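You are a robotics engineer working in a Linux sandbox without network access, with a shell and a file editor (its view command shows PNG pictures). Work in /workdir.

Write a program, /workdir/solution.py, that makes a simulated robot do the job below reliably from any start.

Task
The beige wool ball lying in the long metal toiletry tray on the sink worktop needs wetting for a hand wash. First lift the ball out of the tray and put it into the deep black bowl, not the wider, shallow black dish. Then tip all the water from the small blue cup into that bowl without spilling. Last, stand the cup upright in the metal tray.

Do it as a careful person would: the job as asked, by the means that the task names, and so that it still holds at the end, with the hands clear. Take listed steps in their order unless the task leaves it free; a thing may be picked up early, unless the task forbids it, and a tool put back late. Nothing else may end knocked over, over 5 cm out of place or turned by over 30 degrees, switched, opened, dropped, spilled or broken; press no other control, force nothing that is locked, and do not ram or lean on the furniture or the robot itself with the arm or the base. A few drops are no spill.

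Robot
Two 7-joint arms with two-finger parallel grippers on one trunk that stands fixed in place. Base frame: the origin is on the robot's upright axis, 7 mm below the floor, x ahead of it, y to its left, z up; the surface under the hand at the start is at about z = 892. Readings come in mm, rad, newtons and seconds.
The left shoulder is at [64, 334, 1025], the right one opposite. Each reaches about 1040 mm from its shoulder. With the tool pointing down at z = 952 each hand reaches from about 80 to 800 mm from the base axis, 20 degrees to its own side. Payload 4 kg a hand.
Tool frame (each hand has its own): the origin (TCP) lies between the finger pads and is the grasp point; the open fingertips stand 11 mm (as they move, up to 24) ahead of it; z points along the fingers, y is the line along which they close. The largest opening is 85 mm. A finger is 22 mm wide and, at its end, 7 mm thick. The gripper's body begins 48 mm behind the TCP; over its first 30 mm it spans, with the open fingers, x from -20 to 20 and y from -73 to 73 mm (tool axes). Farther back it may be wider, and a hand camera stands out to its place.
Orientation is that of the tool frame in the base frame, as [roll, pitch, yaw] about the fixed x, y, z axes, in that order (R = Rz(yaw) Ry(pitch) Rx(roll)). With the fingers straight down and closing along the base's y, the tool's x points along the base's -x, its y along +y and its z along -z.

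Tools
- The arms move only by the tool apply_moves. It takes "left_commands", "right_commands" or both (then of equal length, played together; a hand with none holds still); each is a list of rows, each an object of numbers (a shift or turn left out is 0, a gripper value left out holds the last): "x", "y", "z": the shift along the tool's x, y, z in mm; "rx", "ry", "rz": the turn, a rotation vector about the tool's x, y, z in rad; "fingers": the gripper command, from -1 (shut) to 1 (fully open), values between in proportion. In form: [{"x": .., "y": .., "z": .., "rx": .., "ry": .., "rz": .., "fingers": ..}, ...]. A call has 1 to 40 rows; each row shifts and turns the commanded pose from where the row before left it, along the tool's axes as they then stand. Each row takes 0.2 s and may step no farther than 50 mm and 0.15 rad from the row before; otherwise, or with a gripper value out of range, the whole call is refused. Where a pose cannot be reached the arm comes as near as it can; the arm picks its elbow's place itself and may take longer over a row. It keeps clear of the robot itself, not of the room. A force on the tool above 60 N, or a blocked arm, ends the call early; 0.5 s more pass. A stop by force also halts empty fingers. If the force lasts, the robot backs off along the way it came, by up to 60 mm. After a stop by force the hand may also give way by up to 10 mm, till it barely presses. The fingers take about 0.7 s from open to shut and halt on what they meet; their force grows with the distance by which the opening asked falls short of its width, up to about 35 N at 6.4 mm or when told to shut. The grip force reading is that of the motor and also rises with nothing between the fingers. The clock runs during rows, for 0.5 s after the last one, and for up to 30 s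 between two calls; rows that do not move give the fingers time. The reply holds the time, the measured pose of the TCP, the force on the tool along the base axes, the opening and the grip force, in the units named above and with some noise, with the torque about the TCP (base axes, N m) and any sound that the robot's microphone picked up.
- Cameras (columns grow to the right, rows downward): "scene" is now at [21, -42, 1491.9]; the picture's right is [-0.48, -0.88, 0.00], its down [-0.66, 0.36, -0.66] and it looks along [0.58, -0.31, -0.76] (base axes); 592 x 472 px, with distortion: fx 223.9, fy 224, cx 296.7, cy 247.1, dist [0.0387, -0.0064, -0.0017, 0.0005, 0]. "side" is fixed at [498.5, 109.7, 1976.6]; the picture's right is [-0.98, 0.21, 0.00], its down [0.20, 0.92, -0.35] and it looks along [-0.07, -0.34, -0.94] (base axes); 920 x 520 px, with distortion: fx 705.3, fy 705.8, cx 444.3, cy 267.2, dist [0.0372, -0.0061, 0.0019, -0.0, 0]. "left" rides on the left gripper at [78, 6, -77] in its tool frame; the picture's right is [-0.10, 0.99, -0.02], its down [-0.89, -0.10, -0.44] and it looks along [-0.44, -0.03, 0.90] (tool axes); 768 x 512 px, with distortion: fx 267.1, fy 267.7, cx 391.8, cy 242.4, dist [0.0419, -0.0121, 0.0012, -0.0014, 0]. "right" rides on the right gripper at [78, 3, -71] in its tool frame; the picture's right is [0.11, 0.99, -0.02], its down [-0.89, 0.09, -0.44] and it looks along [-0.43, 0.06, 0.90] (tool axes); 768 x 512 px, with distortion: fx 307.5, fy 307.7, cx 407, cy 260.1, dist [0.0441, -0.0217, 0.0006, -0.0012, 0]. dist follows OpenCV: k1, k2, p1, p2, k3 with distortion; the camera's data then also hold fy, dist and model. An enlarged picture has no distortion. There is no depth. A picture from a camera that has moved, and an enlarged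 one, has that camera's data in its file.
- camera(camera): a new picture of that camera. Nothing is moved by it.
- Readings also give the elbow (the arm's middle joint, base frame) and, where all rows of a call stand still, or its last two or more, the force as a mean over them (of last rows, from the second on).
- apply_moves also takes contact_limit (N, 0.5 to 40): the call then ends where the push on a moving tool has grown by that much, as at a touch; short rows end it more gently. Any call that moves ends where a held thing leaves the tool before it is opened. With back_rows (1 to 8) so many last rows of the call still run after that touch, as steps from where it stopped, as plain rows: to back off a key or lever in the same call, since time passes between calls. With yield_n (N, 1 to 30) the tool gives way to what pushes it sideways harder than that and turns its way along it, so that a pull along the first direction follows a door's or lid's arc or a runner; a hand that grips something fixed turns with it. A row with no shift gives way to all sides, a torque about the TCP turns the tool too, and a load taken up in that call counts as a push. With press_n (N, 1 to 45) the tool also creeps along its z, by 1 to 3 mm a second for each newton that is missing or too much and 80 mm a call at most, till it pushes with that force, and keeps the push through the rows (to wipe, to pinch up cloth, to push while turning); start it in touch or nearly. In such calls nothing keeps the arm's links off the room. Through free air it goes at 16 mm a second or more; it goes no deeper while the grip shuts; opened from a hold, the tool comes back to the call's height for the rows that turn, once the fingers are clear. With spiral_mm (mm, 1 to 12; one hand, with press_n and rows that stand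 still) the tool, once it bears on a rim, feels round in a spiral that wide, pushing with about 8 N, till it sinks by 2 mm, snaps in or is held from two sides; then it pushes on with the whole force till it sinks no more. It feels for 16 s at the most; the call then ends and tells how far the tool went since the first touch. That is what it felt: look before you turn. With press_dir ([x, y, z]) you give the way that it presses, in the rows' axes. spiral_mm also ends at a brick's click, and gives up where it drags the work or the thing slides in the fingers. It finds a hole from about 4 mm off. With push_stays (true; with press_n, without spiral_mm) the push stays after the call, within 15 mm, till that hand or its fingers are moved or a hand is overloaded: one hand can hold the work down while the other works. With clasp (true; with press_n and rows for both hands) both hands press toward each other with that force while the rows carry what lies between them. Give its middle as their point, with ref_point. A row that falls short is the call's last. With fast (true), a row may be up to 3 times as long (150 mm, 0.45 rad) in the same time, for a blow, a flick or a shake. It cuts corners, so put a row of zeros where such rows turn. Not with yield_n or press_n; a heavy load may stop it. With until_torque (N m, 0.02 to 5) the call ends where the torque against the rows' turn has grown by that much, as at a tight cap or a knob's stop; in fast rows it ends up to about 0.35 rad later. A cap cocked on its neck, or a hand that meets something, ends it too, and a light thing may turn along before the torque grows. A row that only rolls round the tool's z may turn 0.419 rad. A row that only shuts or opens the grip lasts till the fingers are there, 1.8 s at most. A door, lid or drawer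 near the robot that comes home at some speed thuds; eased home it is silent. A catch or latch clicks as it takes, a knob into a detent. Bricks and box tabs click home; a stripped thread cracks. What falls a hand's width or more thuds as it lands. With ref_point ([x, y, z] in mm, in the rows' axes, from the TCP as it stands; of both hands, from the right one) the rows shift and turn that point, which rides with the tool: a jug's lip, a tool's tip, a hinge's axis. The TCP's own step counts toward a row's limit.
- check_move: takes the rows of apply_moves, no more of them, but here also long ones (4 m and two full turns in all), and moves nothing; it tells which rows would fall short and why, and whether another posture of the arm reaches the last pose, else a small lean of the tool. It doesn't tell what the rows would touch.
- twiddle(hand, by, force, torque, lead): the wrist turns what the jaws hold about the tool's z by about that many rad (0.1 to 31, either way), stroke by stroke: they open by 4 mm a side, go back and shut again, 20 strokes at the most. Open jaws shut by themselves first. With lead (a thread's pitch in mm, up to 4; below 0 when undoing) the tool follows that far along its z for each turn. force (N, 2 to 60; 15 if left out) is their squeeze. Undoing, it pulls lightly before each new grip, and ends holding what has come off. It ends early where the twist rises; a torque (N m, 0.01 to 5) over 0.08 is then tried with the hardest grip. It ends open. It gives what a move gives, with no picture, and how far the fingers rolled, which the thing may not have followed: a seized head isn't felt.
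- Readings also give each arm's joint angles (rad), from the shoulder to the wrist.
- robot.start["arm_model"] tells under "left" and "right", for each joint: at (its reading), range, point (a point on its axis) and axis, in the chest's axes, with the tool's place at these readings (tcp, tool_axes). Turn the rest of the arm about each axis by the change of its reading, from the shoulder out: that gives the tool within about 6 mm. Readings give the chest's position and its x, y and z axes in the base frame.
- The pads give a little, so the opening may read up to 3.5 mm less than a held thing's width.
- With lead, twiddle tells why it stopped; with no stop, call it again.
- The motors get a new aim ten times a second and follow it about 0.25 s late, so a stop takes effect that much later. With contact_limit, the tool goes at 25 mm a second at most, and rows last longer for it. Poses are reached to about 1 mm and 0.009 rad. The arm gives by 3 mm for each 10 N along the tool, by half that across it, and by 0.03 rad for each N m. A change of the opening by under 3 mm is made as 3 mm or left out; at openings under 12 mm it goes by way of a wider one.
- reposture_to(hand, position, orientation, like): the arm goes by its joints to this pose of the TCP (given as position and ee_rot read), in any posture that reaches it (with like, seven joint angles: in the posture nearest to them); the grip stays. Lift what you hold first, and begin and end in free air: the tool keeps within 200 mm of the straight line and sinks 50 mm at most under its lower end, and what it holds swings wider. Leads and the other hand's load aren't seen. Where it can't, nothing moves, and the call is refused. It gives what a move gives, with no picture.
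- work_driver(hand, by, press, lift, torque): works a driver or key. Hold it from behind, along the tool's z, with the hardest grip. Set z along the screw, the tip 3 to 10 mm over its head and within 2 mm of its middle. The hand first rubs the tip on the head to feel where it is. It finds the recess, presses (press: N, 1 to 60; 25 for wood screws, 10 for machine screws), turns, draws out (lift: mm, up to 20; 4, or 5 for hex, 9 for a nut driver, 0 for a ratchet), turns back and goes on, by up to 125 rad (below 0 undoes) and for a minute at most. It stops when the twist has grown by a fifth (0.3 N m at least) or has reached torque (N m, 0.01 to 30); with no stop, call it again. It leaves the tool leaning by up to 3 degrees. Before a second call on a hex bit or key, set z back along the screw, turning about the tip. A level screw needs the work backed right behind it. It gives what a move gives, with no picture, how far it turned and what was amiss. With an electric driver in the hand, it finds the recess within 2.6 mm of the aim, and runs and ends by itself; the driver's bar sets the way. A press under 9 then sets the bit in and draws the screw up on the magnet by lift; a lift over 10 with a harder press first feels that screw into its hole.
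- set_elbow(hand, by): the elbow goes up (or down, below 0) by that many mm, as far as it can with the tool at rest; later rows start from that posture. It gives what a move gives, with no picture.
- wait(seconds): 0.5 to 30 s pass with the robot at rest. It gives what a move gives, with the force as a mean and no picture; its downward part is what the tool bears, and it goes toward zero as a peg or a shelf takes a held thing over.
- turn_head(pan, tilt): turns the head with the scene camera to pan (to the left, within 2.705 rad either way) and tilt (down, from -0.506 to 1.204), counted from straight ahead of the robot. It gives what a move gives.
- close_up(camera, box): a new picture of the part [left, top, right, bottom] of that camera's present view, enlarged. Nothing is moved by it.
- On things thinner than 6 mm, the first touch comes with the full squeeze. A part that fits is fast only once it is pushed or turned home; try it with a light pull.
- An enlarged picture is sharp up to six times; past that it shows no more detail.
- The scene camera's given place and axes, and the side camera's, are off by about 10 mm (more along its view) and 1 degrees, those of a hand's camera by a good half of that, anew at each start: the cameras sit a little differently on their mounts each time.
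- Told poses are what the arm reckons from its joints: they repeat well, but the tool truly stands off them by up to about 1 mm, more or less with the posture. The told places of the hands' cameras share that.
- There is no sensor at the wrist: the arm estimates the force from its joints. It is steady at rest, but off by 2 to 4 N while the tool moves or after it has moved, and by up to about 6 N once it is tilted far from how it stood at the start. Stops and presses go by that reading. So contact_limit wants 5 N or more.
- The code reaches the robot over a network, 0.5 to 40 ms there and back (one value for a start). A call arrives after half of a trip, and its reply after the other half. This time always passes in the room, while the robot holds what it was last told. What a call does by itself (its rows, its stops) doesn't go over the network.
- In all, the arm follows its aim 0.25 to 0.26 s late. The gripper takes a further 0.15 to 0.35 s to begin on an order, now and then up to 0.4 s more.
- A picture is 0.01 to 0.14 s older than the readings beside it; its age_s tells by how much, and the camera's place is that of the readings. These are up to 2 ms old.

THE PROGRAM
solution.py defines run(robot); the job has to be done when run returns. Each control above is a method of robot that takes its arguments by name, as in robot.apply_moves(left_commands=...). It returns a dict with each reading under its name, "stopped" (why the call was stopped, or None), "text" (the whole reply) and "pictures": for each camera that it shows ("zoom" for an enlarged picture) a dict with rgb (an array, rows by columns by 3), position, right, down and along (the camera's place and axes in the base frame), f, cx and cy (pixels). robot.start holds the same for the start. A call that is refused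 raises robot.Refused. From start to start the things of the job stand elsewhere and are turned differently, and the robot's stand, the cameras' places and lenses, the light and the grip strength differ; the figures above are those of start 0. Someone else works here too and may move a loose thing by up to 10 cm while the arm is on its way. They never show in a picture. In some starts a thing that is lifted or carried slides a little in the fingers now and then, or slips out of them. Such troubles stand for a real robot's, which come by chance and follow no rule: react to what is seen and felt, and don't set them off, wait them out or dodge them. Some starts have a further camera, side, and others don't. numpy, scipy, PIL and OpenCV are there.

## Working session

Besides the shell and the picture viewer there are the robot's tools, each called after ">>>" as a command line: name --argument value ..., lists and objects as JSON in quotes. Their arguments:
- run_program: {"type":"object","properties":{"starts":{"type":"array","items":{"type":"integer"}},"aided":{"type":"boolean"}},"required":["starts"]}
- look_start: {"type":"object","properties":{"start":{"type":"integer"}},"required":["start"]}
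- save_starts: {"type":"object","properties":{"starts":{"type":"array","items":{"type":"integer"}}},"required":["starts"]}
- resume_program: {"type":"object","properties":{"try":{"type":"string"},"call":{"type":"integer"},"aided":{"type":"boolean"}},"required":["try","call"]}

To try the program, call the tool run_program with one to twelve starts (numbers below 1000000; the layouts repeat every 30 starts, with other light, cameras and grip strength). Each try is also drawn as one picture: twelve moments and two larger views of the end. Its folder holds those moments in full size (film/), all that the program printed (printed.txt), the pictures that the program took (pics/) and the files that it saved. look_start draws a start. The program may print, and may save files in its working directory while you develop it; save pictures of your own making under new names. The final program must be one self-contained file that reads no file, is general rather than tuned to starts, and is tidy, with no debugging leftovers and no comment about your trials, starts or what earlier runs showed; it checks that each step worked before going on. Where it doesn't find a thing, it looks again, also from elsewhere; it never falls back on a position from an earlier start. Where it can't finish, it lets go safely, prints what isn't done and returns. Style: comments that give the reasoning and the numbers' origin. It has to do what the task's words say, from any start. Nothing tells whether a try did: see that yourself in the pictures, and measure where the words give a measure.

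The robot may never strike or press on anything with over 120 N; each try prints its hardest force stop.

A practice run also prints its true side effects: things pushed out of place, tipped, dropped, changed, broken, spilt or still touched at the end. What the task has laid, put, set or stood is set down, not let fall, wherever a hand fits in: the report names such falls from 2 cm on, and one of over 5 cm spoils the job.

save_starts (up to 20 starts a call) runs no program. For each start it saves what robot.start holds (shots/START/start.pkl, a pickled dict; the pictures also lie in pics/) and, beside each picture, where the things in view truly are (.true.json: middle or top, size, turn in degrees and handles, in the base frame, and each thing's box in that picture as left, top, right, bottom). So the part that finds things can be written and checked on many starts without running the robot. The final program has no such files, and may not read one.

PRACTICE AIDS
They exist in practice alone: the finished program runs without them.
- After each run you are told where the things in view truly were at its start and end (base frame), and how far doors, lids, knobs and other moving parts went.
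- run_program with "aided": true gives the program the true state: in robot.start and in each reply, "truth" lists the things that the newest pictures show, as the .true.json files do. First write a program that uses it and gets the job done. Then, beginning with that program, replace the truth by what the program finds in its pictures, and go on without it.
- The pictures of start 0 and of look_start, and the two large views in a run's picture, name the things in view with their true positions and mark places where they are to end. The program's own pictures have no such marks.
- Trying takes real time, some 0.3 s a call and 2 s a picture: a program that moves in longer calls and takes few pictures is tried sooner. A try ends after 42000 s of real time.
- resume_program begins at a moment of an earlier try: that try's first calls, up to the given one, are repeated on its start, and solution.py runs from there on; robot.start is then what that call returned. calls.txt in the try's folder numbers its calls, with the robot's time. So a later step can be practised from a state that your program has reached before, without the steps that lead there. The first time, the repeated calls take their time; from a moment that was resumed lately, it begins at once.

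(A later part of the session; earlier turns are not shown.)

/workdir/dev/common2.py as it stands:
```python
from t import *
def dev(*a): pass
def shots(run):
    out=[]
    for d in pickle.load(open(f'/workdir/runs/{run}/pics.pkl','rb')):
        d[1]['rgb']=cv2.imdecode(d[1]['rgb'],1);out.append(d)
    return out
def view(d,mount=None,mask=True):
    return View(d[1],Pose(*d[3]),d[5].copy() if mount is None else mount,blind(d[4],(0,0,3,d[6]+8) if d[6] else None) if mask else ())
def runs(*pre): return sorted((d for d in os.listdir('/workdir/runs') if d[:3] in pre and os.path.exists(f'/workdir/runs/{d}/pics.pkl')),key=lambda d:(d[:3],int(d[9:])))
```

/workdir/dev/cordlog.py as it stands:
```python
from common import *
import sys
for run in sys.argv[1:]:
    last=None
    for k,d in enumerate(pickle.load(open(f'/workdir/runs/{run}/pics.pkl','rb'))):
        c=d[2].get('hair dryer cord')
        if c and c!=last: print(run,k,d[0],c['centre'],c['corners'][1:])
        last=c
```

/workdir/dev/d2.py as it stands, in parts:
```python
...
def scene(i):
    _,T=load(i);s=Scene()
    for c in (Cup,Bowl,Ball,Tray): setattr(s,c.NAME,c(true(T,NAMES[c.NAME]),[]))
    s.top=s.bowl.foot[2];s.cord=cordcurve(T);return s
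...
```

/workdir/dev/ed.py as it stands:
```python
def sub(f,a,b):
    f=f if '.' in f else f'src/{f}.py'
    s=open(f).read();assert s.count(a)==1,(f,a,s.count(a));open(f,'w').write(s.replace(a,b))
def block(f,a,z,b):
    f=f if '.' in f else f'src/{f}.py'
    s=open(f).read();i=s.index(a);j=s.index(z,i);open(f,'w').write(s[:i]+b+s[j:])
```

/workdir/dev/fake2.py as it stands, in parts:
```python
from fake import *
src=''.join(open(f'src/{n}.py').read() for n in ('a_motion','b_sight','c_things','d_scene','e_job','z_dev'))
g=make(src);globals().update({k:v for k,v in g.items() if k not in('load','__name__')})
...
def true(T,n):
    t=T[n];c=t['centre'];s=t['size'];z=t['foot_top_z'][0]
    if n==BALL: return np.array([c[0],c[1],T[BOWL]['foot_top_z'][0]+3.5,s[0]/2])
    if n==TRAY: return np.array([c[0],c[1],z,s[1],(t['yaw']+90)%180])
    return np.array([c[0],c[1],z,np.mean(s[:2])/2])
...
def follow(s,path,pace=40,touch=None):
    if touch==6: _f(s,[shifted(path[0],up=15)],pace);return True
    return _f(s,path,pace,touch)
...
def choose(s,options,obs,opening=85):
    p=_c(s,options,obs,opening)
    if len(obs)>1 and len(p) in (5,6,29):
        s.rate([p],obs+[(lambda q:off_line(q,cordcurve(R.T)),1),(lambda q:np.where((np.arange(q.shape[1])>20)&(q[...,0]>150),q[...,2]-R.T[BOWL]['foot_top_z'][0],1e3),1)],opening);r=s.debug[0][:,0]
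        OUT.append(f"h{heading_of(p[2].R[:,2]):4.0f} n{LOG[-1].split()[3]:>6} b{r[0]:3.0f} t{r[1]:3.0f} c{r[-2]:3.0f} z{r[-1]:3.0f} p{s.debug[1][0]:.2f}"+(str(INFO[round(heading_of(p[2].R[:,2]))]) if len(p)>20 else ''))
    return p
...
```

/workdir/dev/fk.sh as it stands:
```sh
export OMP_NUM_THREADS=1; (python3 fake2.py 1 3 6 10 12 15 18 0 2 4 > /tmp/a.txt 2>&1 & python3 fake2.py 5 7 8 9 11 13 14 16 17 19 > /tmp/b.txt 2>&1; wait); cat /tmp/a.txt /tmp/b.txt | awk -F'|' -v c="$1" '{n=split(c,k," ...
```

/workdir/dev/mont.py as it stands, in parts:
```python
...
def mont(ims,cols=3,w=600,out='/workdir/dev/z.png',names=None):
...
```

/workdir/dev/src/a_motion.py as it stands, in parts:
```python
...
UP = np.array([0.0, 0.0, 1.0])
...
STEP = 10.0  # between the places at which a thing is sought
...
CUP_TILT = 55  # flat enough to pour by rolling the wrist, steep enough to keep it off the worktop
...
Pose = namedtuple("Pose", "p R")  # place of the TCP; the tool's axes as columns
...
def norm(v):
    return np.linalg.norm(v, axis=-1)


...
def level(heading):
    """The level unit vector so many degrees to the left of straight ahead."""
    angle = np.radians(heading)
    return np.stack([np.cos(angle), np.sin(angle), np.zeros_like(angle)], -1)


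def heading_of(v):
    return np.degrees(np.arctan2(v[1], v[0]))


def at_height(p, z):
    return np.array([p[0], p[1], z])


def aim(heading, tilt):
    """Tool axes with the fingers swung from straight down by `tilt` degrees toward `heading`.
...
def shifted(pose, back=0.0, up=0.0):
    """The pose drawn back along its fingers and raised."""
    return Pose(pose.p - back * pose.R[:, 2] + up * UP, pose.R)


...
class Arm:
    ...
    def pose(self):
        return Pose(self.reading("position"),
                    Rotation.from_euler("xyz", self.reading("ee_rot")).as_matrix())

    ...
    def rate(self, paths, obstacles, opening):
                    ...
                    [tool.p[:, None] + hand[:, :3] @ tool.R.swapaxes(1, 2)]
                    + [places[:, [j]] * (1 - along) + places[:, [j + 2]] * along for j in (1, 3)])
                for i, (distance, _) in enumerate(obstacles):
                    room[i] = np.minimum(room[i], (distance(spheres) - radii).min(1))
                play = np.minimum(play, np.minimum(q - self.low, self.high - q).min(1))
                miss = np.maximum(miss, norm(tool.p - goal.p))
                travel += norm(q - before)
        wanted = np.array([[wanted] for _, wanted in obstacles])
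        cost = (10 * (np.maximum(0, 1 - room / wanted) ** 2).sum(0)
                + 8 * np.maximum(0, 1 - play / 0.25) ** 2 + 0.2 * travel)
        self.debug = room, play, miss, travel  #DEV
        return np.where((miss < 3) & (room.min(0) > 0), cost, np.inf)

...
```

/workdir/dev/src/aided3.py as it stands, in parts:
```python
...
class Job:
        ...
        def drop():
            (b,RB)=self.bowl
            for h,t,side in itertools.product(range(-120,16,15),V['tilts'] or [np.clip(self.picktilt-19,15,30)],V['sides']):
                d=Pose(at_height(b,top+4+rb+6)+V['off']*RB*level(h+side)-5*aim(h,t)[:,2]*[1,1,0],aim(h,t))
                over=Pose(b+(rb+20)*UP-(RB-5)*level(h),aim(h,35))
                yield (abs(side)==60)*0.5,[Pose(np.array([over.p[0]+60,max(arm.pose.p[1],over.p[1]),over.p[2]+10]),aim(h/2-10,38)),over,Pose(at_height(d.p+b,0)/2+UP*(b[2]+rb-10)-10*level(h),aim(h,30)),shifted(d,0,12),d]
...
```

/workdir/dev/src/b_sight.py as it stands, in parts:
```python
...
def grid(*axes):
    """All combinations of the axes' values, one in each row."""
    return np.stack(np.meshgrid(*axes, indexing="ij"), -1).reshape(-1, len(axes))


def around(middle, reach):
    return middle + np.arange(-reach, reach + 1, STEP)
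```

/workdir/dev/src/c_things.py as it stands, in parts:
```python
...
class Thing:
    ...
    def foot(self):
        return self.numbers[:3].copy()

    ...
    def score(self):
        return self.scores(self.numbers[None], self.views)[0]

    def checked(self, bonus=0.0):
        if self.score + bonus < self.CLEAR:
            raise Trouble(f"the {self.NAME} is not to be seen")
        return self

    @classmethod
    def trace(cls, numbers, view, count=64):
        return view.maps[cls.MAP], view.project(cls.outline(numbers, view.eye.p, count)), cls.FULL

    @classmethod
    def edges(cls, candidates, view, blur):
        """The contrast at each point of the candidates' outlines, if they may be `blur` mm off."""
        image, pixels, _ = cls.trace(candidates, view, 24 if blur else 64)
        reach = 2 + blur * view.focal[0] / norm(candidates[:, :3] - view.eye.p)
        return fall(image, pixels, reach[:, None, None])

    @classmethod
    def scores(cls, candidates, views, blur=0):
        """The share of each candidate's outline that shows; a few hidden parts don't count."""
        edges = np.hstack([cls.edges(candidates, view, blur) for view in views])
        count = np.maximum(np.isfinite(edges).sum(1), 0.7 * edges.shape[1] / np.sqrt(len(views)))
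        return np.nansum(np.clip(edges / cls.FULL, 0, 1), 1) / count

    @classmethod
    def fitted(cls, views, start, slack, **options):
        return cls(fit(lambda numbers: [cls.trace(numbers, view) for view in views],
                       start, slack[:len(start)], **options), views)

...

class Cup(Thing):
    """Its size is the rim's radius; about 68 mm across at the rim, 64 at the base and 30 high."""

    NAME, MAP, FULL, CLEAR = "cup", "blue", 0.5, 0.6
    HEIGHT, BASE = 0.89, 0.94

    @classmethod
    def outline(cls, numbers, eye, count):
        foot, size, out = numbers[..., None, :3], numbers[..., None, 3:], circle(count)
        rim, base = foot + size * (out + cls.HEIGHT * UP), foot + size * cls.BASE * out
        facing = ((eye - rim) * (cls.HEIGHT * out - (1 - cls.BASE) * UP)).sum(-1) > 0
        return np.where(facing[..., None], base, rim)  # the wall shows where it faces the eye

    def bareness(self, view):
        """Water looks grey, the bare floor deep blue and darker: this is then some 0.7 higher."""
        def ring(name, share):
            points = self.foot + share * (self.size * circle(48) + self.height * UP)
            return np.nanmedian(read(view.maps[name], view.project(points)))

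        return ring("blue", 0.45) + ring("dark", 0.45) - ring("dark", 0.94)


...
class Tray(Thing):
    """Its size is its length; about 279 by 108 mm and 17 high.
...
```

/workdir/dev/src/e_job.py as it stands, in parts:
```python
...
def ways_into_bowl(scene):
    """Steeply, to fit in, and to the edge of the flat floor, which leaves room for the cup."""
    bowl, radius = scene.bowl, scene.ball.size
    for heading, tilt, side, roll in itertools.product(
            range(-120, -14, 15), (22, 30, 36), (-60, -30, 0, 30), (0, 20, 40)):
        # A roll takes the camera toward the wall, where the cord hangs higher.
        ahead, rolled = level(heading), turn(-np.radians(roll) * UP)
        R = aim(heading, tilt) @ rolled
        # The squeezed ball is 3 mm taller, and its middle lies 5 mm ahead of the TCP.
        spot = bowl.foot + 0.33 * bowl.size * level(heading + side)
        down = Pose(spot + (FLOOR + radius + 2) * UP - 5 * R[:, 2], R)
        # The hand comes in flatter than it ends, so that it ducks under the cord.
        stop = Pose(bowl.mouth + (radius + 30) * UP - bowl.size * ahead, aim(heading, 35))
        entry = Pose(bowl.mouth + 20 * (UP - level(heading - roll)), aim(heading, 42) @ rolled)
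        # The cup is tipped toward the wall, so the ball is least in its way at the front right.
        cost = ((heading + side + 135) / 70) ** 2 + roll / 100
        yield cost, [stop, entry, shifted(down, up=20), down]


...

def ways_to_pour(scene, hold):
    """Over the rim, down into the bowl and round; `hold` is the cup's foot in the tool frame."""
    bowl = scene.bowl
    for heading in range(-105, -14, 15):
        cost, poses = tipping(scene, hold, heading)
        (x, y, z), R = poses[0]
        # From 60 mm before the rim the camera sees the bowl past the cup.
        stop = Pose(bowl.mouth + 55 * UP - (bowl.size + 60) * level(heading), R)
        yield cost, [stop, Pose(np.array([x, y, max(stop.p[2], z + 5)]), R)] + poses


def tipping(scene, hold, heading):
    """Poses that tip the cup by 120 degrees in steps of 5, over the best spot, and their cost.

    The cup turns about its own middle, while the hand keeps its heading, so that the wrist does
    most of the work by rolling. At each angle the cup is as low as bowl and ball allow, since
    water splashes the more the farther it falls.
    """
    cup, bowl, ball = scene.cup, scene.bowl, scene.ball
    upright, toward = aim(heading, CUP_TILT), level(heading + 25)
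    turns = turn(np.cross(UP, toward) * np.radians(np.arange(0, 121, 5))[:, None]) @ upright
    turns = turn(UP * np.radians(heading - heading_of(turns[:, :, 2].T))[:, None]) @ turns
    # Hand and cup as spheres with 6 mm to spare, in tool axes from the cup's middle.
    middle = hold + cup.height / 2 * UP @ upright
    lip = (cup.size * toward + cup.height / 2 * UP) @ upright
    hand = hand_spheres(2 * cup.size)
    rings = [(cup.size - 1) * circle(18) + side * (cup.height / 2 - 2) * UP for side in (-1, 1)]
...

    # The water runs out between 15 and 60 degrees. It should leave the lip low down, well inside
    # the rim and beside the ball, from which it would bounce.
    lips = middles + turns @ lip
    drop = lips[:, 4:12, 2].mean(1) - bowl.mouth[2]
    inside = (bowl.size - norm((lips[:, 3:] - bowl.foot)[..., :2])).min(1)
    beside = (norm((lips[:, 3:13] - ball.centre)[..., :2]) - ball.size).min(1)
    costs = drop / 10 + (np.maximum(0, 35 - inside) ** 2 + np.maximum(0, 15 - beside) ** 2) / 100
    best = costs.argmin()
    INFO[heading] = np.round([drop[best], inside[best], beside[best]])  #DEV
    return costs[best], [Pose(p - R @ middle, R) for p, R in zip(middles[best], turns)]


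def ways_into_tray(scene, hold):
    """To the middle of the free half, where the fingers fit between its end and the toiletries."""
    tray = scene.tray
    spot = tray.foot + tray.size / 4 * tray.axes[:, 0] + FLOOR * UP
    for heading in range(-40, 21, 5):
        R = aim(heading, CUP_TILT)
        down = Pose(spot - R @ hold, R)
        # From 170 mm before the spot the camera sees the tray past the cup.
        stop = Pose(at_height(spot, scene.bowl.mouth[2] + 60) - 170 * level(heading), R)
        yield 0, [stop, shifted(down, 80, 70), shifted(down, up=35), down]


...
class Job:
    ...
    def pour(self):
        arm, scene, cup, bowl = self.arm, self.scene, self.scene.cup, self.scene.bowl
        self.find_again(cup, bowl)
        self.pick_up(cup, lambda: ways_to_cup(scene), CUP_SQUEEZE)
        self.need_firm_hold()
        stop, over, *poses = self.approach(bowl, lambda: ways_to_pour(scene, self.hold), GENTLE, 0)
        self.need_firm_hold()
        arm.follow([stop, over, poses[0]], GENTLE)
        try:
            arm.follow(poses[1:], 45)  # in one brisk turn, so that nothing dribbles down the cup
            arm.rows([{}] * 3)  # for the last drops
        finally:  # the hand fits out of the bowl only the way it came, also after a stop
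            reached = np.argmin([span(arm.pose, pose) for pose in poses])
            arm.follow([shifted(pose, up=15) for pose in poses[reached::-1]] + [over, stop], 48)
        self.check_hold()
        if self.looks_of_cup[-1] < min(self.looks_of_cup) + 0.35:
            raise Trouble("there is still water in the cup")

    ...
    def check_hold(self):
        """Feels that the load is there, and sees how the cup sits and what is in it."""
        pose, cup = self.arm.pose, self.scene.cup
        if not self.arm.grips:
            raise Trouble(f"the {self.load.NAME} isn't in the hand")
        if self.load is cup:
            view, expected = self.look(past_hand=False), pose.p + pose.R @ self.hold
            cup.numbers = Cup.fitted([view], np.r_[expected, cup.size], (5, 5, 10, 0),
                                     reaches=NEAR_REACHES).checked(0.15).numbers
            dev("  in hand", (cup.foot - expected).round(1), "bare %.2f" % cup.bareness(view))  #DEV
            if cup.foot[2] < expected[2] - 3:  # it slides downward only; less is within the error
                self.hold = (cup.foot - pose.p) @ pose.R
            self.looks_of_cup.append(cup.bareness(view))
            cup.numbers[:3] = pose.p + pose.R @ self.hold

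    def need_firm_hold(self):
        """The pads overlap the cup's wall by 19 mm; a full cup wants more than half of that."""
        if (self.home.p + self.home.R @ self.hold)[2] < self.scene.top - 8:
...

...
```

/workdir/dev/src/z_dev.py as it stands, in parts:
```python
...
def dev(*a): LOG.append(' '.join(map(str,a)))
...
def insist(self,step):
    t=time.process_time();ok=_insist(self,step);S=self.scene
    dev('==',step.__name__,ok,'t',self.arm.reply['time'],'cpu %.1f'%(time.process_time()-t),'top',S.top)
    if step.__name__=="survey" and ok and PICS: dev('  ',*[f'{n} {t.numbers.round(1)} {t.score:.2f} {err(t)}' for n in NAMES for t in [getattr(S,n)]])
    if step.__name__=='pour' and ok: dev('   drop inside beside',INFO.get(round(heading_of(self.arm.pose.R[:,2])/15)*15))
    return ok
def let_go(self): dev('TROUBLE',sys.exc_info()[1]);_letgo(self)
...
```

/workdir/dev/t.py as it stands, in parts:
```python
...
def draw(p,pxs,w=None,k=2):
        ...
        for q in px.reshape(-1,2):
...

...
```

```bash
cd /workdir/dev; python3 cordlog.py 025_start6 025_start3 025_start12 025_start1; grep -v "^[0-5] survey" ../runs/025_start6/log.txt | cut -c1-170
```

```text
025_start6 0 survey.look_round [452.0, -302.0, 1000.0] [[761.0, -348.0, 1509.0], [314.0, -281.0, 924.0], [316.0, -292.0, 432.0]]
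025_start6 16 pour.check_hold [410.0, -255.0, 972.0] [[660.0, -252.0, 1516.0], [653.0, -243.0, 1488.0], [296.0, -256.0, 906.0]]
025_start6 17 stand_cup.approach.check_hold [411.0, -257.0, 972.0] [[660.0, -252.0, 1516.0], [653.0, -243.0, 1488.0], [297.0, -258.0, 905.0]]
025_start3 0 survey.look_round [412.0, -377.0, 975.0] [[713.0, -426.0, 1472.0], [278.0, -354.0, 900.0], [280.0, -364.0, 420.0]]
025_start3 16 pour.check_hold [410.0, -378.0, 973.0] [[709.0, -424.0, 1472.0], [278.0, -357.0, 897.0], [280.0, -367.0, 417.0]]
025_start12 0 survey.look_round [344.0, -388.0, 971.0] [[643.0, -460.0, 1473.0], [211.0, -354.0, 896.0], [212.0, -365.0, 410.0]]
025_start1 0 survey.look_round [338.0, -379.0, 895.0] [[609.0, -465.0, 1357.0], [217.0, -340.0, 825.0], [217.0, -350.0, 378.0]]
  plan: #3 of 4/5 cost 0.9 head -16 tilt 0 room [123.] play 0.19 miss 0.0 travel 0.8
  plan: #0 of 5/5 cost 1.0 head -39 tilt 0 room [85.] play 0.18 miss 0.0 travel 0.7
  plan: #0 of 3/5 cost 2.7 head 1 tilt 0 room [81.] play 0.13 miss 0.0 travel 1.1
== get_ready True t 16.8 cpu 0.1 top None
fingers [0.79 0.8 ] [ 0. -3.  3.]
cord [ 518 -310  177  -22  -21    0] 28.550829
== survey True t 30.9 cpu 7.0 top 974.4167308935528
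   ball [939.4 -70.9 977.9  36.6] 0.81 [ 2.4 -0.9 -0.6] bowl [ 574.3 -333.7  974.4   96.3] 0.56 [-0.7 -0.7 -0.3] cup [ 398.8 -146.7  974.4   36.2] 0.94 [ 0.8 -0.7  0.5] t
  plan: #76 of 19/96 cost 0.5 head 0 tilt 50 room [111.  41.  45.  93. 262. 186. 121.] play 0.39 miss 0.0 travel 1.8
6 move_ball.pick_up.approach 41.5 w 85.3 0.1 F [0.  0.7 0.5] p [ 885.  -70. 1129.]
  track ball stayed 1.00 [-1.1  0.3  0.   0. ] moved 1.00 [-1.1  0.3  0.   0. ] false 0.48 err [ 1.3 -0.7 -0.6]
  plan: #0 of 1/1 cost 0.2 head 0 tilt 50 room [113.  42.  46.  95. 266. 357. 123.] play 0.40 miss 0.0 travel 0.5
7 move_ball.pick_up 43.3 w 85.3 0.1 F [ 0.   1.4 -0.2] p [ 900.  -71. 1063.]
  track ball stayed 0.97 [-0.8 -0.   0.   0. ] moved 0.97 [-0.8 -0.   0.   0. ] false 0.32 err [ 0.5 -0.7 -0.6]
  plan: #140 of 78/288 cost 4.5 head -75 tilt 36 room [  7.  54. 100.  24. 254. 224.] play 0.33 miss 0.0 travel 2.9
8 move_ball.approach 58.0 w 57.2 5.3 F [ 0.7 -1.2  0.5] p [ 549. -241. 1130.]
  track bowl stayed 0.42 [-2.4  0.8  0.   0. ] moved 0.42 [-2.4  0.8  0.   0. ] false 0.25 err [-3.4  0.5 -0.3]
  plan: #32 of 25/36 cost 4.4 head -75 tilt 36 room [  7. 127. 390.  22. 263. 221.] play 0.34 miss 0.0 travel 1.1
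9 move_ball 71.0 w 85.3 0.0 F [ 0.1 -1.2  1.2] p [ 547. -239. 1129.]
  track bowl stayed 0.51 [1.2 1.2 0.  0. ] moved 0.51 [1.2 1.2 0.  0. ] false 0.20 err [-3.2 -0.2 -0.3]
  track ball stayed 1.00 [ 5.6 19.2 -8.9  0. ] moved 1.00 [ 5.6 19.3 -8.9  0. ] false 0.31 err [ 0.2 -1.1 -2.7]
== move_ball True t 71.0 cpu 2.3 top 974.4512807040627
  plan: #6 of 8/12 cost 0.3 head -50 tilt 55 room [ 51. 158. 416.  62. 155. 102.] play 0.24 miss 0.0 travel 1.5
10 pour.pick_up.approach 74.8 w 85.3 0.0 F [0.3 0.1 1.9] p [ 375. -117. 1132.]
  track cup stayed 1.00 [-0.4  0.8  0.   0. ] moved 1.00 [-0.3  0.8  0.   0. ] false 0.15 err [0.1 0.4 0.5]
  plan: #0 of 1/1 cost 0.1 head -50 tilt 55 room [157. 336. 566. 123. 153. 100.] play 0.24 miss 0.0 travel 0.5
11 pour.pick_up 76.7 w 85.3 0.0 F [-0.8 -1.1  1.6] p [ 383. -127. 1042.]
  track cup stayed 0.99 [-0.5 -0.   0.   0. ] moved 0.99 [-0.5 -0.   0.   0. ] false 0.14 err [-0.4  0.4  0.5]
12 pour.pick_up 82.0 w 72.3 24.7 F [-1.   0.3  4.7] p [ 394. -143.  999.]
13 pour.pick_up.check_hold 83.8 w 72.3 24.6 F [-0.3 -0.3  1. ] p [ 395. -143. 1024.]
  in hand [-0.3 -0.1 -0.4] bare 0.24
  plan: #2 of 3/7 cost 5.4 head -75 tilt 55 room [ 10.  76. 340.  15. 170. 116.] play 0.17 miss 0.0 travel 5.1
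14 pour.approach.check_hold 88.8 w 72.3 24.5 F [-0.9 -0.1  2.4] p [ 534. -181. 1118.]
  in hand [ 0.2 -0.1 -0.5] bare -0.53
15 pour.approach 88.8 w 72.3 24.5 F [-0.9 -0.1  2.4] p [ 534. -181. 1118.]
  track bowl stayed 0.43 [0.5 3.3 0.  0. ] moved 0.27 [  4.  -25.2   0.    0. ] false 0.27 err [-2.1  2.4 -0.4]
  plan: #0 of 1/1 cost 7.8 head -75 tilt 46 room [ 11.  82. 345.   8. 240. 205.] play 0.17 miss 0.0 travel 4.1
16 pour.check_hold 107.3 w 72.3 24.1 F [-1.  -0.4  2.6] p [ 533. -177. 1118.]
  in hand [-0.2 -0.2 -0.8] bare 0.62
== pour True t 107.3 cpu 1.8 top 974.1708793323186
   drop inside beside [-15.  28.  28.]
  plan: #6 of 6/13 cost 1.4 head -10 tilt 55 room [ 71.  30.  45. 109. 236. 203.] play 0.16 miss 0.0 travel 2.5
17 stand_cup.approach.check_hold 111.5 w 71.2 22.1 F [ 0.2  0.9 -1. ] p [ 774.  -65. 1124.]
  in hand [ 0.2 -0.3  2.6] bare 1.33
18 stand_cup.approach 111.5 w 71.2 22.1 F [ 0.2  0.9 -1. ] p [ 774.  -65. 1124.]
  track tray stayed 0.66 [-4.1  0.7 -0.2  0.  -0.9] moved 0.64 [-3.9  0.7 -0.2  0.  -0.6] false 0.62 err [ 4.3 -0.9 -0.5]
  plan: #0 of 1/1 cost 0.2 head -10 tilt 55 room [117.  29.  46. 113. 265. 260.] play 0.48 miss 0.0 travel 1.0
19 stand_cup.check_hold 117.2 w 71.2 21.6 F [-0.3  0.1  1.6] p [ 933.  -92. 1003.]
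  in hand [ 1.8 -0.9  0. ] bare 1.26
20 stand_cup 122.1 w 85.3 0.0 F [1.4 2.8 0.2] p [ 868.  -81. 1118.]
  track cup stayed 0.93 [ 2.  -2.6 -3.9  0. ] moved 0.93 [ 2.  -2.6 -3.9  0. ] false 0.22 err [ 2.7 -3.  -4.5]
== stand_cup True t 122.1 cpu 0.6 top 974.1708793323186
== step_back True t 125.2 cpu 0.0 top 974.1708793323186
```

View /workdir/runs/025_start6/film.png

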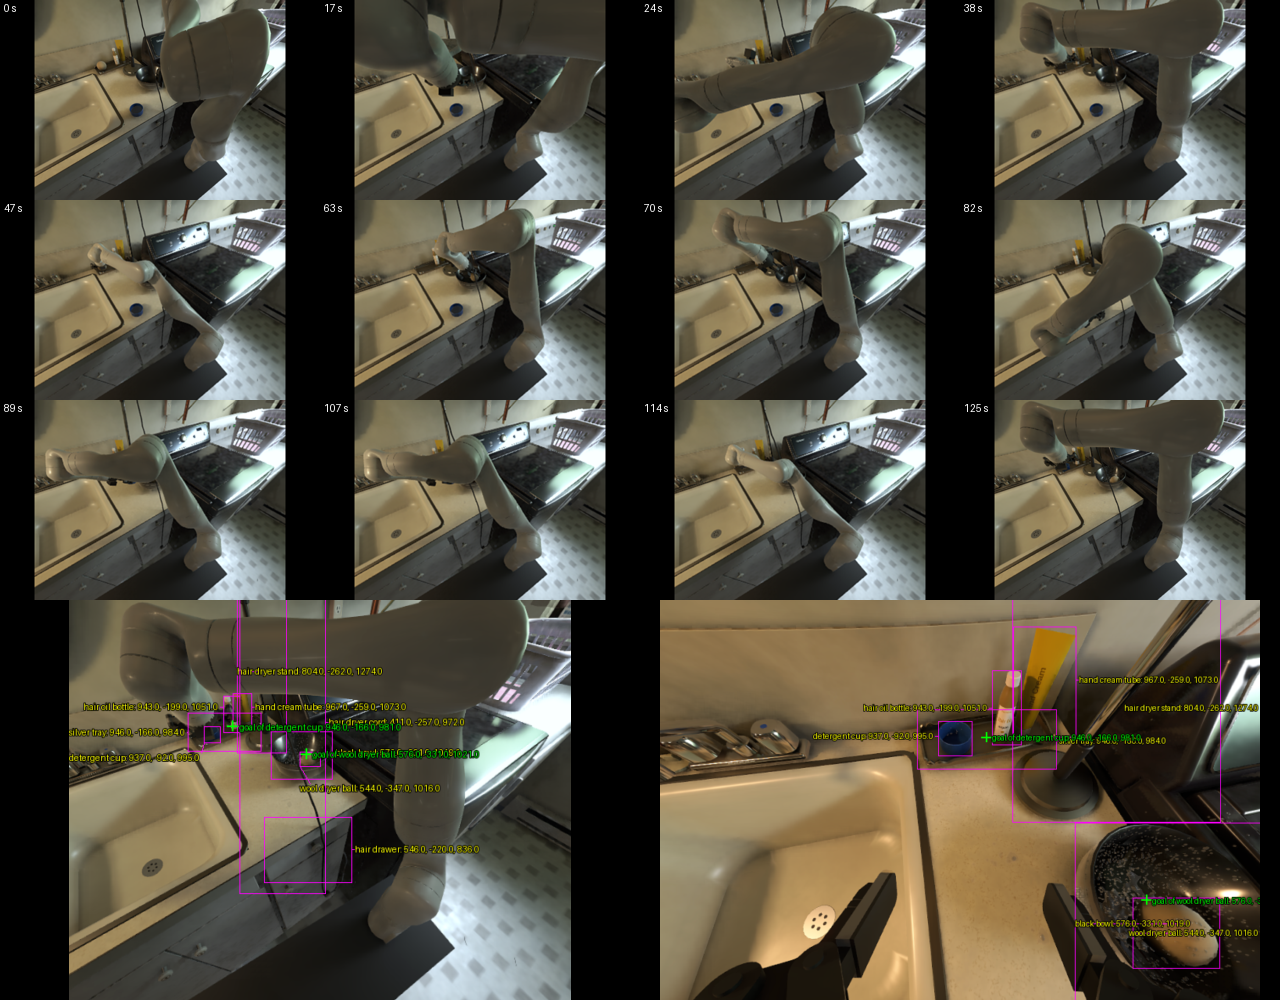

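```bash
cd /workdir/dev && for s in 3 12 1 10 18; do echo == $s; grep -E "plan.* of .*/(36|7) |plan.*tilt 4[0-9] .*travel [3-9]|track (bowl|tray)|drop|^cord|bare|TROUBLE" ../runs/025_start$s/log.txt | cut -c1-150;  grep -A2 -E "^[0-9]+ move_ball [0-9]" ../runs/025_start$s/log.txt | tail -1; done
```

```text
== 3
cord [ 481 -383  175  -27  -27    0] 23.340754
  track bowl stayed 0.37 [-2.2  1.3  0.   0. ] moved 0.37 [-2.2  1.6  0.   0. ] false 0.24 err [-3.6  1.2 -1.7]
  plan: #32 of 27/36 cost 2.3 head -90 tilt 36 room [  7.  70. 332.  34. 266. 246.] play 0.34 miss 0.0 travel 1.1
  track bowl stayed 0.45 [0.9 1.1 0.  0. ] moved 0.45 [0.9 1.1 0.  0. ] false 0.20 err [-2.7  1.2 -1.7]
  in hand [ 0.3 -0.1  0.4] bare 0.36
  plan: #2 of 5/7 cost 5.0 head -75 tilt 55 room [ 15.  42. 304.  11. 241. 181.] play 0.35 miss 0.0 travel 5.0
  in hand [ 0.6 -0.6  0.6] bare -0.20
  track bowl stayed 0.44 [-0.3  2.1  0.   0. ] moved 0.27 [-91.2 -50.2   0.    0. ] false 0.27 err [-1.9  2.3 -0. ]
  plan: #0 of 1/1 cost 4.6 head -75 tilt 46 room [ 15.  42. 304.  12. 247. 188.] play 0.35 miss 0.0 travel 4.3
  in hand [ 0.8 -0.2  0.1] bare 0.48
   drop inside beside [-20.  36.  38.]
  in hand [ 0.5 -0.1  0.2] bare 1.25
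  track tray stayed 0.69 [ 5.3 -0.5  2.   0.  -0.2] moved 0.72 [14.8  0.3  2.   0.   4.9] false 0.56 err [-6.9 -1.8  0.9]
  in hand [0.3 0.2 1.4] bare 1.16
  track ball stayed 0.62 [-8.2 12.  -6.5  0. ] moved 0.98 [-9.8 16.6 -6.5  0. ] false 0.38 err [ 0.4  0.1 -3.8]
== 12
cord [ 412 -400  174  -43  -24    0] 24.457981
  track bowl stayed 0.51 [-0.4  0.8  0.   0. ] moved 0.51 [-0.4  0.8  0.   0. ] false 0.30 err [-2.6  1.4 -0.4]
  plan: #32 of 25/36 cost 3.4 head -105 tilt 36 room [  7.  97. 359.  25. 241. 178.] play 0.34 miss 0.0 travel 1.1
  track bowl stayed 0.51 [-0.  -0.7  0.   0. ] moved 0.51 [-0.  -0.7  0.   0. ] false 0.21 err [-2.6  0.7 -0.4]
  in hand [-0.   0.2 -0.1] bare -0.07
  plan: #1 of 6/7 cost 3.8 head -90 tilt 55 room [  6.  81. 343.  30.  87.  90.] play 0.27 miss 0.0 travel 5.3
  in hand [-1.2  0.1  5.1] bare -0.42
  track bowl stayed 0.44 [1.2 3.4 0.  0. ] moved 0.44 [1.2 3.4 0.  0. ] false 0.27 err [-1.2  3.8 -0.4]
  plan: #0 of 1/1 cost 3.4 head -90 tilt 46 room [  6. 100. 362.  26. 218. 158.] play 0.26 miss 0.0 travel 4.0
  in hand [-1.  -3.4 12.3] bare 0.16
   drop inside beside [-12.  37.   5.]
  in hand [ 1.9 -3.2 12.3] bare 1.01
  track tray stayed 0.46 [-2.5  0.1  0.3  0.   4.2] moved 0.53 [-1.8  0.6  0.3  0.   4.6] false 0.24 err [ 4.  -2.9 -0.3]
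  in hand [ 2.9 -4.4 11.5] bare 0.88
  track ball stayed 0.19 [ 4.7 -3.8 -8.   0. ] moved 1.00 [33.2 -9.5 -8.   0. ] false 1.00 err [-0.3  0.1 -2.3]
== 1
cord [ 412 -396  168  -51  -21    0] 26.861765
  track bowl stayed 0.56 [-0.5  1.7  0.   0. ] moved 0.56 [-0.5  1.7  0.   0. ] false 0.27 err [-2.5  2.1 -1.4]
  plan: #31 of 22/36 cost 1.2 head -105 tilt 36 room [  8.  78. 320.  36. 265. 232.] play 0.46 miss 0.0 travel 0.8
  track bowl stayed 0.59 [-0.2 -1.3  0.   0. ] moved 0.59 [-0.2 -1.3  0.   0. ] false 0.17 err [-2.7  0.8 -1.4]
  in hand [-0.2  0.1 -0.1] bare -0.16
  plan: #2 of 5/7 cost 2.0 head -75 tilt 55 room [  7.  46. 303.  31. 180. 119.] play 0.27 miss 0.0 travel 5.1
  in hand [ 0.2 -0.1  0.2] bare -0.08
  track bowl stayed 0.39 [0.3 3.1 0.  0. ] moved 0.39 [0.3 3.1 0.  0. ] false 0.33 err [-1.8  3.5 -0.6]
  plan: #0 of 1/1 cost 1.4 head -75 tilt 46 room [  7.  45. 303.  34. 212. 144.] play 0.46 miss 0.0 travel 4.3
  in hand [0.  1.  4.5] bare 0.65
   drop inside beside [-7. 30. 28.]
  in hand [-0.7  0.1  4.6] bare 0.92
  track tray stayed 0.53 [-3.1 -1.2  0.2  0.   1.4] moved 0.66 [ 2.7 -1.1  0.2  0.  -0.1] false 0.49 err [-3.7 -0.9  0.2]
  in hand [ 0.5 -0.8  2.5] bare 0.83
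  track ball stayed 1.00 [ 3.  -0.5 -8.5  0. ] moved 1.00 [ 3.  -0.5 -8.5  0. ] false 0.49 err [-0.7  0.6 -2.3]
== 10
cord [ 376 -390  164  -48  -18    0] 26.556396
  track bowl stayed 0.74 [0.9 1.9 0.  0. ] moved 0.74 [0.9 1.9 0.  0. ] false 0.24 err [ 0.3  1.3 -0.6]
  plan: #31 of 22/36 cost 1.0 head -90 tilt 36 room [  7.  86. 337.  44. 260. 197.] play 0.48 miss 0.0 travel 0.8
  track bowl stayed 0.75 [-0.   0.3  0.   0. ] moved 0.75 [-0.   0.3  0.   0. ] false 0.15 err [ 0.3  1.6 -0.6]
  in hand [-0.3  0.1 -0.6] bare -0.34
  plan: #2 of 5/7 cost 0.9 head -75 tilt 55 room [  7.  33. 285.  51. 162. 105.] play 0.26 miss 0.0 travel 5.1
  in hand [ 0.3 -0.3 -0.7] bare -0.23
  track bowl stayed 0.47 [-0.1  0.8  0.   0. ] moved 0.47 [-0.1  0.8  0.   0. ] false 0.29 err [0.3 2.  1.3]
  plan: #0 of 1/1 cost 0.7 head -75 tilt 46 room [  7.  33. 285.  52. 162. 104.] play 0.50 miss 0.0 travel 4.2
  in hand [ 0.5 -0.1 -0.6] bare 0.67
   drop inside beside [-7. 30. 25.]
  in hand [ 0.4  0.4 -0.6] bare 1.02
  track tray stayed 0.53 [ 3.6 -0.2  1.6  0.  -0.2] moved 0.59 [-117.3 -110.1    1.6    0.    -6.2] false 0.59 err [ 2.1 -1.7  0.6]
  in hand [0.3 0.3 0.6] bare 1.03
  track ball stayed 1.00 [ 1.4 -0.6 -3.5  0. ] moved 1.00 [ 1.4 -0.6 -3.5  0. ] false 0.38 err [-0.4  0.8 -3. ]
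== 18
cord [ 450 -409  170  -42  -22    0] 19.167065
  track bowl stayed 0.47 [-3.   0.6  0.   0. ] moved 0.47 [-3.   0.6  0.   0. ] false 0.23 err [-4.9 -0.1 -1.7]
  plan: #32 of 28/36 cost 1.5 head -90 tilt 36 room [  7. 139. 402.  39. 265. 218.] play 0.26 miss 0.0 travel 1.2
  track bowl stayed 0.51 [0.8 1.4 0.  0. ] moved 0.51 [0.8 1.4 0.  0. ] false 0.23 err [-4.1  1.2 -1.7]
  in hand [ 0.3  0.1 -0.4] bare 0.33
  plan: #2 of 6/7 cost -0.2 head -75 tilt 55 room [ 11. 108. 372.  37. 159. 115.] play 0.24 miss 0.0 travel 5.3
  in hand [ 0.5 -0.3 -2. ] bare 0.20
  track bowl stayed 0.41 [0.3 2.7 0.  0. ] moved 0.41 [0.3 2.7 0.  0. ] false 0.30 err [-2.5  3.  -0.7]
  plan: #0 of 1/1 cost 0.1 head -75 tilt 46 room [ 11. 110. 374.  34. 240. 171.] play 0.24 miss 0.0 travel 4.4
  in hand [ 0.   0.7 -2.5] bare 0.91
   drop inside beside [-17.  38.  29.]
  in hand [-0.2  0.7 -3.2] bare 1.25
  track tray stayed 0.69 [-1.6  1.7 -0.5  0.   0.4] moved 0.68 [-1.6  1.6 -0.5  0.  -0.5] false 0.51 err [ 2.8 -0.  -1. ]
  in hand [-0.9  0.2  1.1] bare 1.30
  track ball stayed 0.26 [-4.2  5.5 -7.3  0. ] moved 1.00 [ 1.3 21.3 -7.3  0. ] false 1.00 err [-1.   0.1 -4.4]
```

```bash
cd /workdir/dev && cat > h1.py <<'E'
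from common2 import *
for run in (runs(*sys.argv[1:]) if len(sys.argv[1])==3 else sys.argv[1:]):
    print(run)
    for k,d in enumerate(shots(run)):
        T=d[2];P=Pose(*d[3])
        if d[0]=='move_ball' or 'check_hold' in d[0]:
            c=T[CUP];rel=np.array(c['centre'])-P.p;h=heading_of(P.R[:,2])
            print('  ',k,d[0].ljust(30),'cup ahead/left/up',np.round([rel@level(h),rel@level(h+90),rel[2]],1) if d[6] else '','tilt',c['tilt'],'ball rel',np.subtract(T[BALL]['centre'],T[BOWL]['centre']),T[BOWL]['centre'])
E
python3 h1.py 025
```

```text
025_start1
   9 move_ball                      cup ahead/left/up  tilt 0 ball rel [-13. -20.  -4.] [443.0, -380.0, 912.0]
   13 pour.pick_up.check_hold        cup ahead/left/up [  4.7   0.  -10.2] tilt 0 ball rel [-13. -20.  -4.] [443.0, -380.0, 912.0]
   14 pour.approach.check_hold       cup ahead/left/up [  4.6   0.  -10.2] tilt 1 ball rel [-13. -20.  -4.] [443.0, -380.0, 912.0]
   16 pour.check_hold                cup ahead/left/up [ 5.2  0.1 -6.7] tilt 12 ball rel [-13. -20.  -3.] [443.0, -380.0, 912.0]
   17 stand_cup.approach.check_hold  cup ahead/left/up [ 5.4  0.3 -6.9] tilt 12 ball rel [-13. -20.  -4.] [443.0, -380.0, 912.0]
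   19 stand_cup.check_hold           cup ahead/left/up [ 5.3 -0.1 -7.2] tilt 12 ball rel [-13. -20.  -4.] [443.0, -380.0, 912.0]
025_start3
   9 move_ball                      cup ahead/left/up  tilt 0 ball rel [-31. -10.  -3.] [539.0, -400.0, 993.0]
   13 pour.pick_up.check_hold        cup ahead/left/up [ 5.2  0.5 -9.3] tilt 0 ball rel [-31. -10.  -3.] [539.0, -400.0, 993.0]
   14 pour.approach.check_hold       cup ahead/left/up [ 4.9 -0.7 -9.6] tilt 0 ball rel [-31. -10.  -3.] [539.0, -400.0, 993.0]
   16 pour.check_hold                cup ahead/left/up [ 4.9 -0.5 -9.2] tilt 0 ball rel [-32. -10.  -3.] [539.0, -400.0, 993.0]
   17 stand_cup.approach.check_hold  cup ahead/left/up [ 5.4 -0.1 -9.1] tilt 0 ball rel [-32. -10.  -3.] [539.0, -400.0, 993.0]
   19 stand_cup.check_hold           cup ahead/left/up [ 5.5 -0.8 -9.1] tilt 0 ball rel [-32. -10.  -3.] [539.0, -400.0, 993.0]
025_start6
   9 move_ball                      cup ahead/left/up  tilt 0 ball rel [-13. -12.  -3.] [576.0, -331.0, 1019.0]
   13 pour.pick_up.check_hold        cup ahead/left/up [ 4.1 -0.4 -8.8] tilt 0 ball rel [-13. -12.  -3.] [576.0, -331.0, 1019.0]
   14 pour.approach.check_hold       cup ahead/left/up [ 4.6 -0.8 -8.5] tilt 0 ball rel [-13. -12.  -3.] [576.0, -331.0, 1019.0]
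   16 pour.check_hold                cup ahead/left/up [ 4.3 -0.5 -9.4] tilt 0 ball rel [-32. -16.  -3.] [576.0, -331.0, 1019.0]
   17 stand_cup.approach.check_hold  cup ahead/left/up [ 4.6 -0.4 -6.5] tilt 3 ball rel [-32. -16.  -3.] [576.0, -331.0, 1019.0]
   19 stand_cup.check_hold           cup ahead/left/up [ 4.1  0.3 -7. ] tilt 2 ball rel [-32. -16.  -3.] [576.0, -331.0, 1019.0]
025_start10
   9 move_ball                      cup ahead/left/up  tilt 0 ball rel [ -7. -24.  -3.] [403.0, -346.0, 892.0]
   13 pour.pick_up.check_hold        cup ahead/left/up [  5.    0.2 -10.8] tilt 0 ball rel [ -7. -24.  -3.] [403.0, -346.0, 892.0]
   14 pour.approach.check_hold       cup ahead/left/up [  4.9   0.1 -10.9] tilt 0 ball rel [ -7. -24.  -3.] [403.0, -346.0, 892.0]
   16 pour.check_hold                cup ahead/left/up [  5.   -0.3 -11.2] tilt 1 ball rel [ -7. -24.  -3.] [403.0, -346.0, 892.0]
   17 stand_cup.approach.check_hold  cup ahead/left/up [  4.7   0.6 -10.4] tilt 0 ball rel [ -7. -24.  -3.] [403.0, -346.0, 892.0]
   19 stand_cup.check_hold           cup ahead/left/up [  5.1   0.  -10.4] tilt 0 ball rel [ -7. -24.  -3.] [403.0, -346.0, 892.0]
025_start12
   9 move_ball                      cup ahead/left/up  tilt 0 ball rel [  7. -30.  -4.] [452.0, -407.0, 990.0]
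   13 pour.pick_up.check_hold        cup ahead/left/up [ 4.7  0.  -9.3] tilt 0 ball rel [  7. -30.  -4.] [452.0, -407.0, 990.0]
   14 pour.approach.check_hold       cup ahead/left/up [ 4.9  0.1 -8. ] tilt 3 ball rel [  7. -30.  -4.] [452.0, -407.0, 990.0]
   16 pour.check_hold                cup ahead/left/up [ 9.4 -0.7 -0.4] tilt 16 ball rel [ 31. -12.  -3.] [452.0, -407.0, 990.0]
   17 stand_cup.approach.check_hold  cup ahead/left/up [ 9.  -0.6 -0.6] tilt 15 ball rel [36.  6. -3.] [452.0, -407.0, 990.0]
   19 stand_cup.check_hold           cup ahead/left/up [ 9.6 -0.1 -0.6] tilt 15 ball rel [16. 22. -2.] [452.0, -407.0, 990.0]
025_start18
   9 move_ball                      cup ahead/left/up  tilt 0 ball rel [-21.  -8.  -3.] [504.0, -391.0, 1028.0]
   13 pour.pick_up.check_hold        cup ahead/left/up [ 6.   0.7 -7.2] tilt 0 ball rel [-21.  -8.  -3.] [504.0, -391.0, 1028.0]
   14 pour.approach.check_hold       cup ahead/left/up [ 6.1  0.8 -9.5] tilt 1 ball rel [-21.  -8.  -3.] [504.0, -391.0, 1028.0]
   16 pour.check_hold                cup ahead/left/up [ 5.4  0.1 -9.9] tilt 1 ball rel [-36. -12.  -3.] [504.0, -391.0, 1028.0]
   17 stand_cup.approach.check_hold  cup ahead/left/up [  5.3   0.  -10.2] tilt 1 ball rel [-36. -12.  -3.] [504.0, -391.0, 1028.0]
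   19 stand_cup.check_hold           cup ahead/left/up [  5.8   0.2 -10.4] tilt 0 ball rel [-36. -12.  -3.] [504.0, -391.0, 1028.0]
```

```bash
cd /workdir/dev && python3 - <<'E'
from ed import *
sub('a_motion','cost = (10 * (np.max','cost = (16 * (np.max')
sub('e_job','shifted(down, up=20), down]','shifted(down, 20, 5), down]')
block('e_job','def ways_to_pour','    cup, bowl, ball = scene.cup','''def ways_to_pour(scene, hold):
    """Over the rim, down into the bowl and round; `hold` is the cup's foot in the tool frame."""
    bowl = scene.bowl
    for heading in range(-105, -14, 15):
        # From 60 mm before the rim the camera sees the bowl past the cup, which is 30 mm above it.
        stop = Pose(bowl.mouth + 55 * UP - (bowl.size + 60) * level(heading), aim(heading, CUP_TILT))
        for cost, poses in tippings(scene, hold, heading):
            over = at_height(poses[0].p, max(stop.p[2], poses[0].p[2] + 5)) - 25 * level(heading)
            yield cost, [stop, Pose(over, stop.R)] + poses


def tippings(scene, hold, heading):
    """For the better spots in the bowl: a cost, and poses that tip the cup there by 120 degrees.

    The cup turns about its own middle, while the hand keeps its heading, so that the wrist does
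    most of the work by rolling. At each angle the cup is as low as bowl and ball allow, since
    water splashes the more the farther it falls.
    """
''')
block('e_job','    best = costs.argmin()','def ways_into_tray','''    for spot in np.argsort(costs)[:12]:
        INFO[tuple(middles[spot, 0] - turns[0] @ middle)] = np.round([drop[spot], inside[spot], beside[spot]])  #DEV
        yield costs[spot], [Pose(p - R @ middle, R) for p, R in zip(middles[spot], turns)]


''')
sub('e_job','''        self.need_firm_hold()
        arm.follow([stop, over''','''        dev("   drop inside beside", INFO[tuple(poses[0].p)])  #DEV
        self.need_firm_hold()
        arm.follow([stop, over''')
sub('z_dev',"""    if step.__name__=='pour' and ok: dev('   drop inside beside',INFO.get(round(heading_of(self.arm.pose.R[:,2])/15)*15))
""",'')
sub('fake2.py','INFO[round(heading_of(p[2].R[:,2]))]','INFO[tuple(p[4].p)]')
sub('e_job','''            if cup.foot[2] < expected[2] - 3:  # it slides downward only; less is within the error
''','''            if norm(cup.foot - expected) > 3:  # it has slid; less is within the error
''')
block('c_things','    @classmethod\n    def find(','class Cup','''    @classmethod
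    def find(cls, views, candidates, slack):
        """Fits the five most promising candidates to the views, and gives the best."""
        scores = np.concatenate([cls.scores(candidates[first:first + 5000], views, STEP / 2)
                                 for first in range(0, len(candidates), 5000)])
        fits = []
        for _ in range(5):
            start = candidates[scores.argmax()]
            scores[norm(candidates[:, :2] - start[:2]) < 1.5 * STEP] = -1
            fits.append(cls.fitted(views, start, slack))
        cls.last = np.array([f.score for f in fits]), np.array([f.numbers for f in fits])  #DEV
        return max(fits, key=lambda thing: thing.score)


''')
E
time bash fk.sh 2,4
```

```text
  1 | h-120 n157/288 b  9 t 46 c 19 z134 p0.36 | h -90 n 60/84 b  8 t 59 c 21 z 47 p0.18[-3. 34.  9.] 
  3 | h -90 n124/288 b  8 t 53 c 17 z114 p0.40 | h -75 n 57/84 b  9 t 52 c 13 z 65 p0.39[-5. 33. 21.] 
  6 | h -90 n86/288 b  6 t 48 c 16 z 77 p0.14 | h -75 n 38/84 b  6 t 70 c 15 z 53 p0.22[ 0. 28. 24.] 
 10 | h-105 n136/288 b  7 t 59 c 27 z133 p0.56 | h -75 n 60/84 b  7 t 34 c 33 z 49 p0.12[-6. 30. 24.] 
 12 | h-105 n162/288 b  6 t 67 c 16 z134 p0.32 | h -90 n 63/84 b  8 t 72 c 12 z 63 p0.19[-4. 35. 18.] 
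 15 | h -90 n151/288 b  8 t 59 c 29 z134 p0.58 | h -60 n 60/84 b  9 t 63 c 29 z 53 p0.39[-7. 29. 26.] 
 18 | h -90 n186/288 b 12 t 50 c 27 z 91 p0.31 | h -60 n 71/84 b 10 t104 c 27 z 83 p0.38[-9. 33. 30.] 
  0 | h-105 n192/288 b 10 t 71 c 88 z135 p0.26 | h -45 n 52/84 b 15 t131 c 64 z 83 p0.21[-15.  35.  29.] 
  2 | h -60 n135/288 b 12 t 48 c133 z107 p0.42 | h -15 n 48/84 b 11 t 75 c106 z 94 p0.40[-19.  28.  34.] 
  4 | h-105 n176/288 b  9 t 58 c 99 z134 p0.30 | h -45 n 60/84 b 15 t 85 c111 z 81 p0.26[-15.  35.  29.] 
  5 | h -90 n175/288 b 11 t 59 c112 z135 p0.32 | h -30 n 60/84 b 11 t 69 c112 z 79 p0.33[-15.  36.  31.] 
  7 | h -90 n154/288 b  8 t 54 c104 z134 p0.33 | h -30 n 60/84 b 10 t 63 c104 z 71 p0.29[-14.  35.  30.] 
  8 | h -60 n112/288 b 13 t 42 c131 z 93 p0.26 | h -15 n 48/84 b 10 t 83 c110 z 96 p0.39[-19.  28.  35.] 
  9 | h -60 n140/288 b 14 t 36 c 98 z 85 p0.40 | h -15 n 48/84 b  8 t 90 c 94 z 99 p0.34[-20.  29.  36.] 
 11 | h-105 n176/288 b  9 t 48 c102 z134 p0.27 | h -45 n 60/84 b 15 t 55 c110 z 79 p0.24[-15.  35.  29.] 
 13 | h -90 n168/288 b 10 t 49 c 71 z135 p0.32 | h -30 n 60/84 b 10 t 84 c 61 z 77 p0.23[-15.  36.  30.] 
 14 | h-105 n192/288 b 10 t 50 c105 z135 p0.27 | h -30 n 58/84 b 11 t 65 c116 z 77 p0.20[-18.  36.  36.] 
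 16 | h -75 n168/288 b 13 t 64 c112 z107 p0.37 | h -30 n 60/84 b 13 t161 c 99 z 96 p0.36[-18.  29.  36.] 
 17 | h -90 n201/288 b 11 t 64 c113 z135 p0.40 | h -30 n 70/84 b 11 t 75 c 80 z 79 p0.26[-15.  36.  31.] 
 19 | h-105 n176/288 b  8 t 67 c 72 z134 p0.29 | h -45 n 62/84 b 15 t 69 c 52 z 77 p0.23[-15.  34.  29.] 
real	0m26.691s
user	0m51.646s
sys	0m0.687s
```

```bash
cd /workdir/dev && cat > tr1.py <<'E'
from common2 import *
ims=[]
for run in runs('025'):
    D=shots(run);d=[d for d in D if d[0]=='stand_cup.approach'][0];v=view(d);n=d[7]['tray'];t=true(d[2],TRAY)
    x,y,z,*sh=n;sl=(10,10,0,0,3)
    st=Tray.fitted([v],n,sl);mv=Tray.find([v],grid(around(x,120),around(y,120),z,*sh),sl);s,f=Tray.last;far=norm(f[:,:2]-t[:2])>20
    print(run,(n-t).round(1),(st.numbers-t).round(1),s.round(2),far)
    ims.append(draw(d[1],[Tray.trace(q,v)[1] for q in (st.numbers,t,f[np.argmax(s*far)])],k=1))
mont(ims,3,640)
E
python3 tr1.py
```

```text
025_start1 [-0.5  0.3 -0.4 -5.3 -0.6] [-3.4 -0.9 -0.4 -5.3  0.8] [0.67 0.54 0.49 0.47 0.48] [False False  True  True  True]
025_start3 [-12.2  -1.3  -1.2  -2.4  -5.9] [-6.  -3.1 -1.2 -2.4 -7.1] [0.69 0.59 0.21 0.43 0.31] [False False  True False  True]
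025_start6 [ 8.3 -1.6  0.4 -3.6  1.2] [ 4.3 -0.9  0.4 -3.6  0.4] [0.66 0.61 0.   0.68 0.48] [False False  True False False]
025_start10 [-1.5 -1.5 -1.2 -2.7 -0.1] [ 3.  -2.2 -1.2 -2.7 -0.6] [0.54 0.6  0.56 0.5  0.48] [False False  True  True False]
025_start12 [ 6.5 -3.   0.2 -3.2 -5.1] [ 4.3 -2.5  0.2 -3.2 -0.8] [0.5  0.22 0.53 0.14 0.18] [False  True False  True  True]
025_start18 [ 4.3 -1.7  0.1 -5.4 -0. ] [ 1.5 -0.1  0.1 -5.4  0.5] [0.52 0.68 0.1  0.12 0.57] [False False  True  True False]
```

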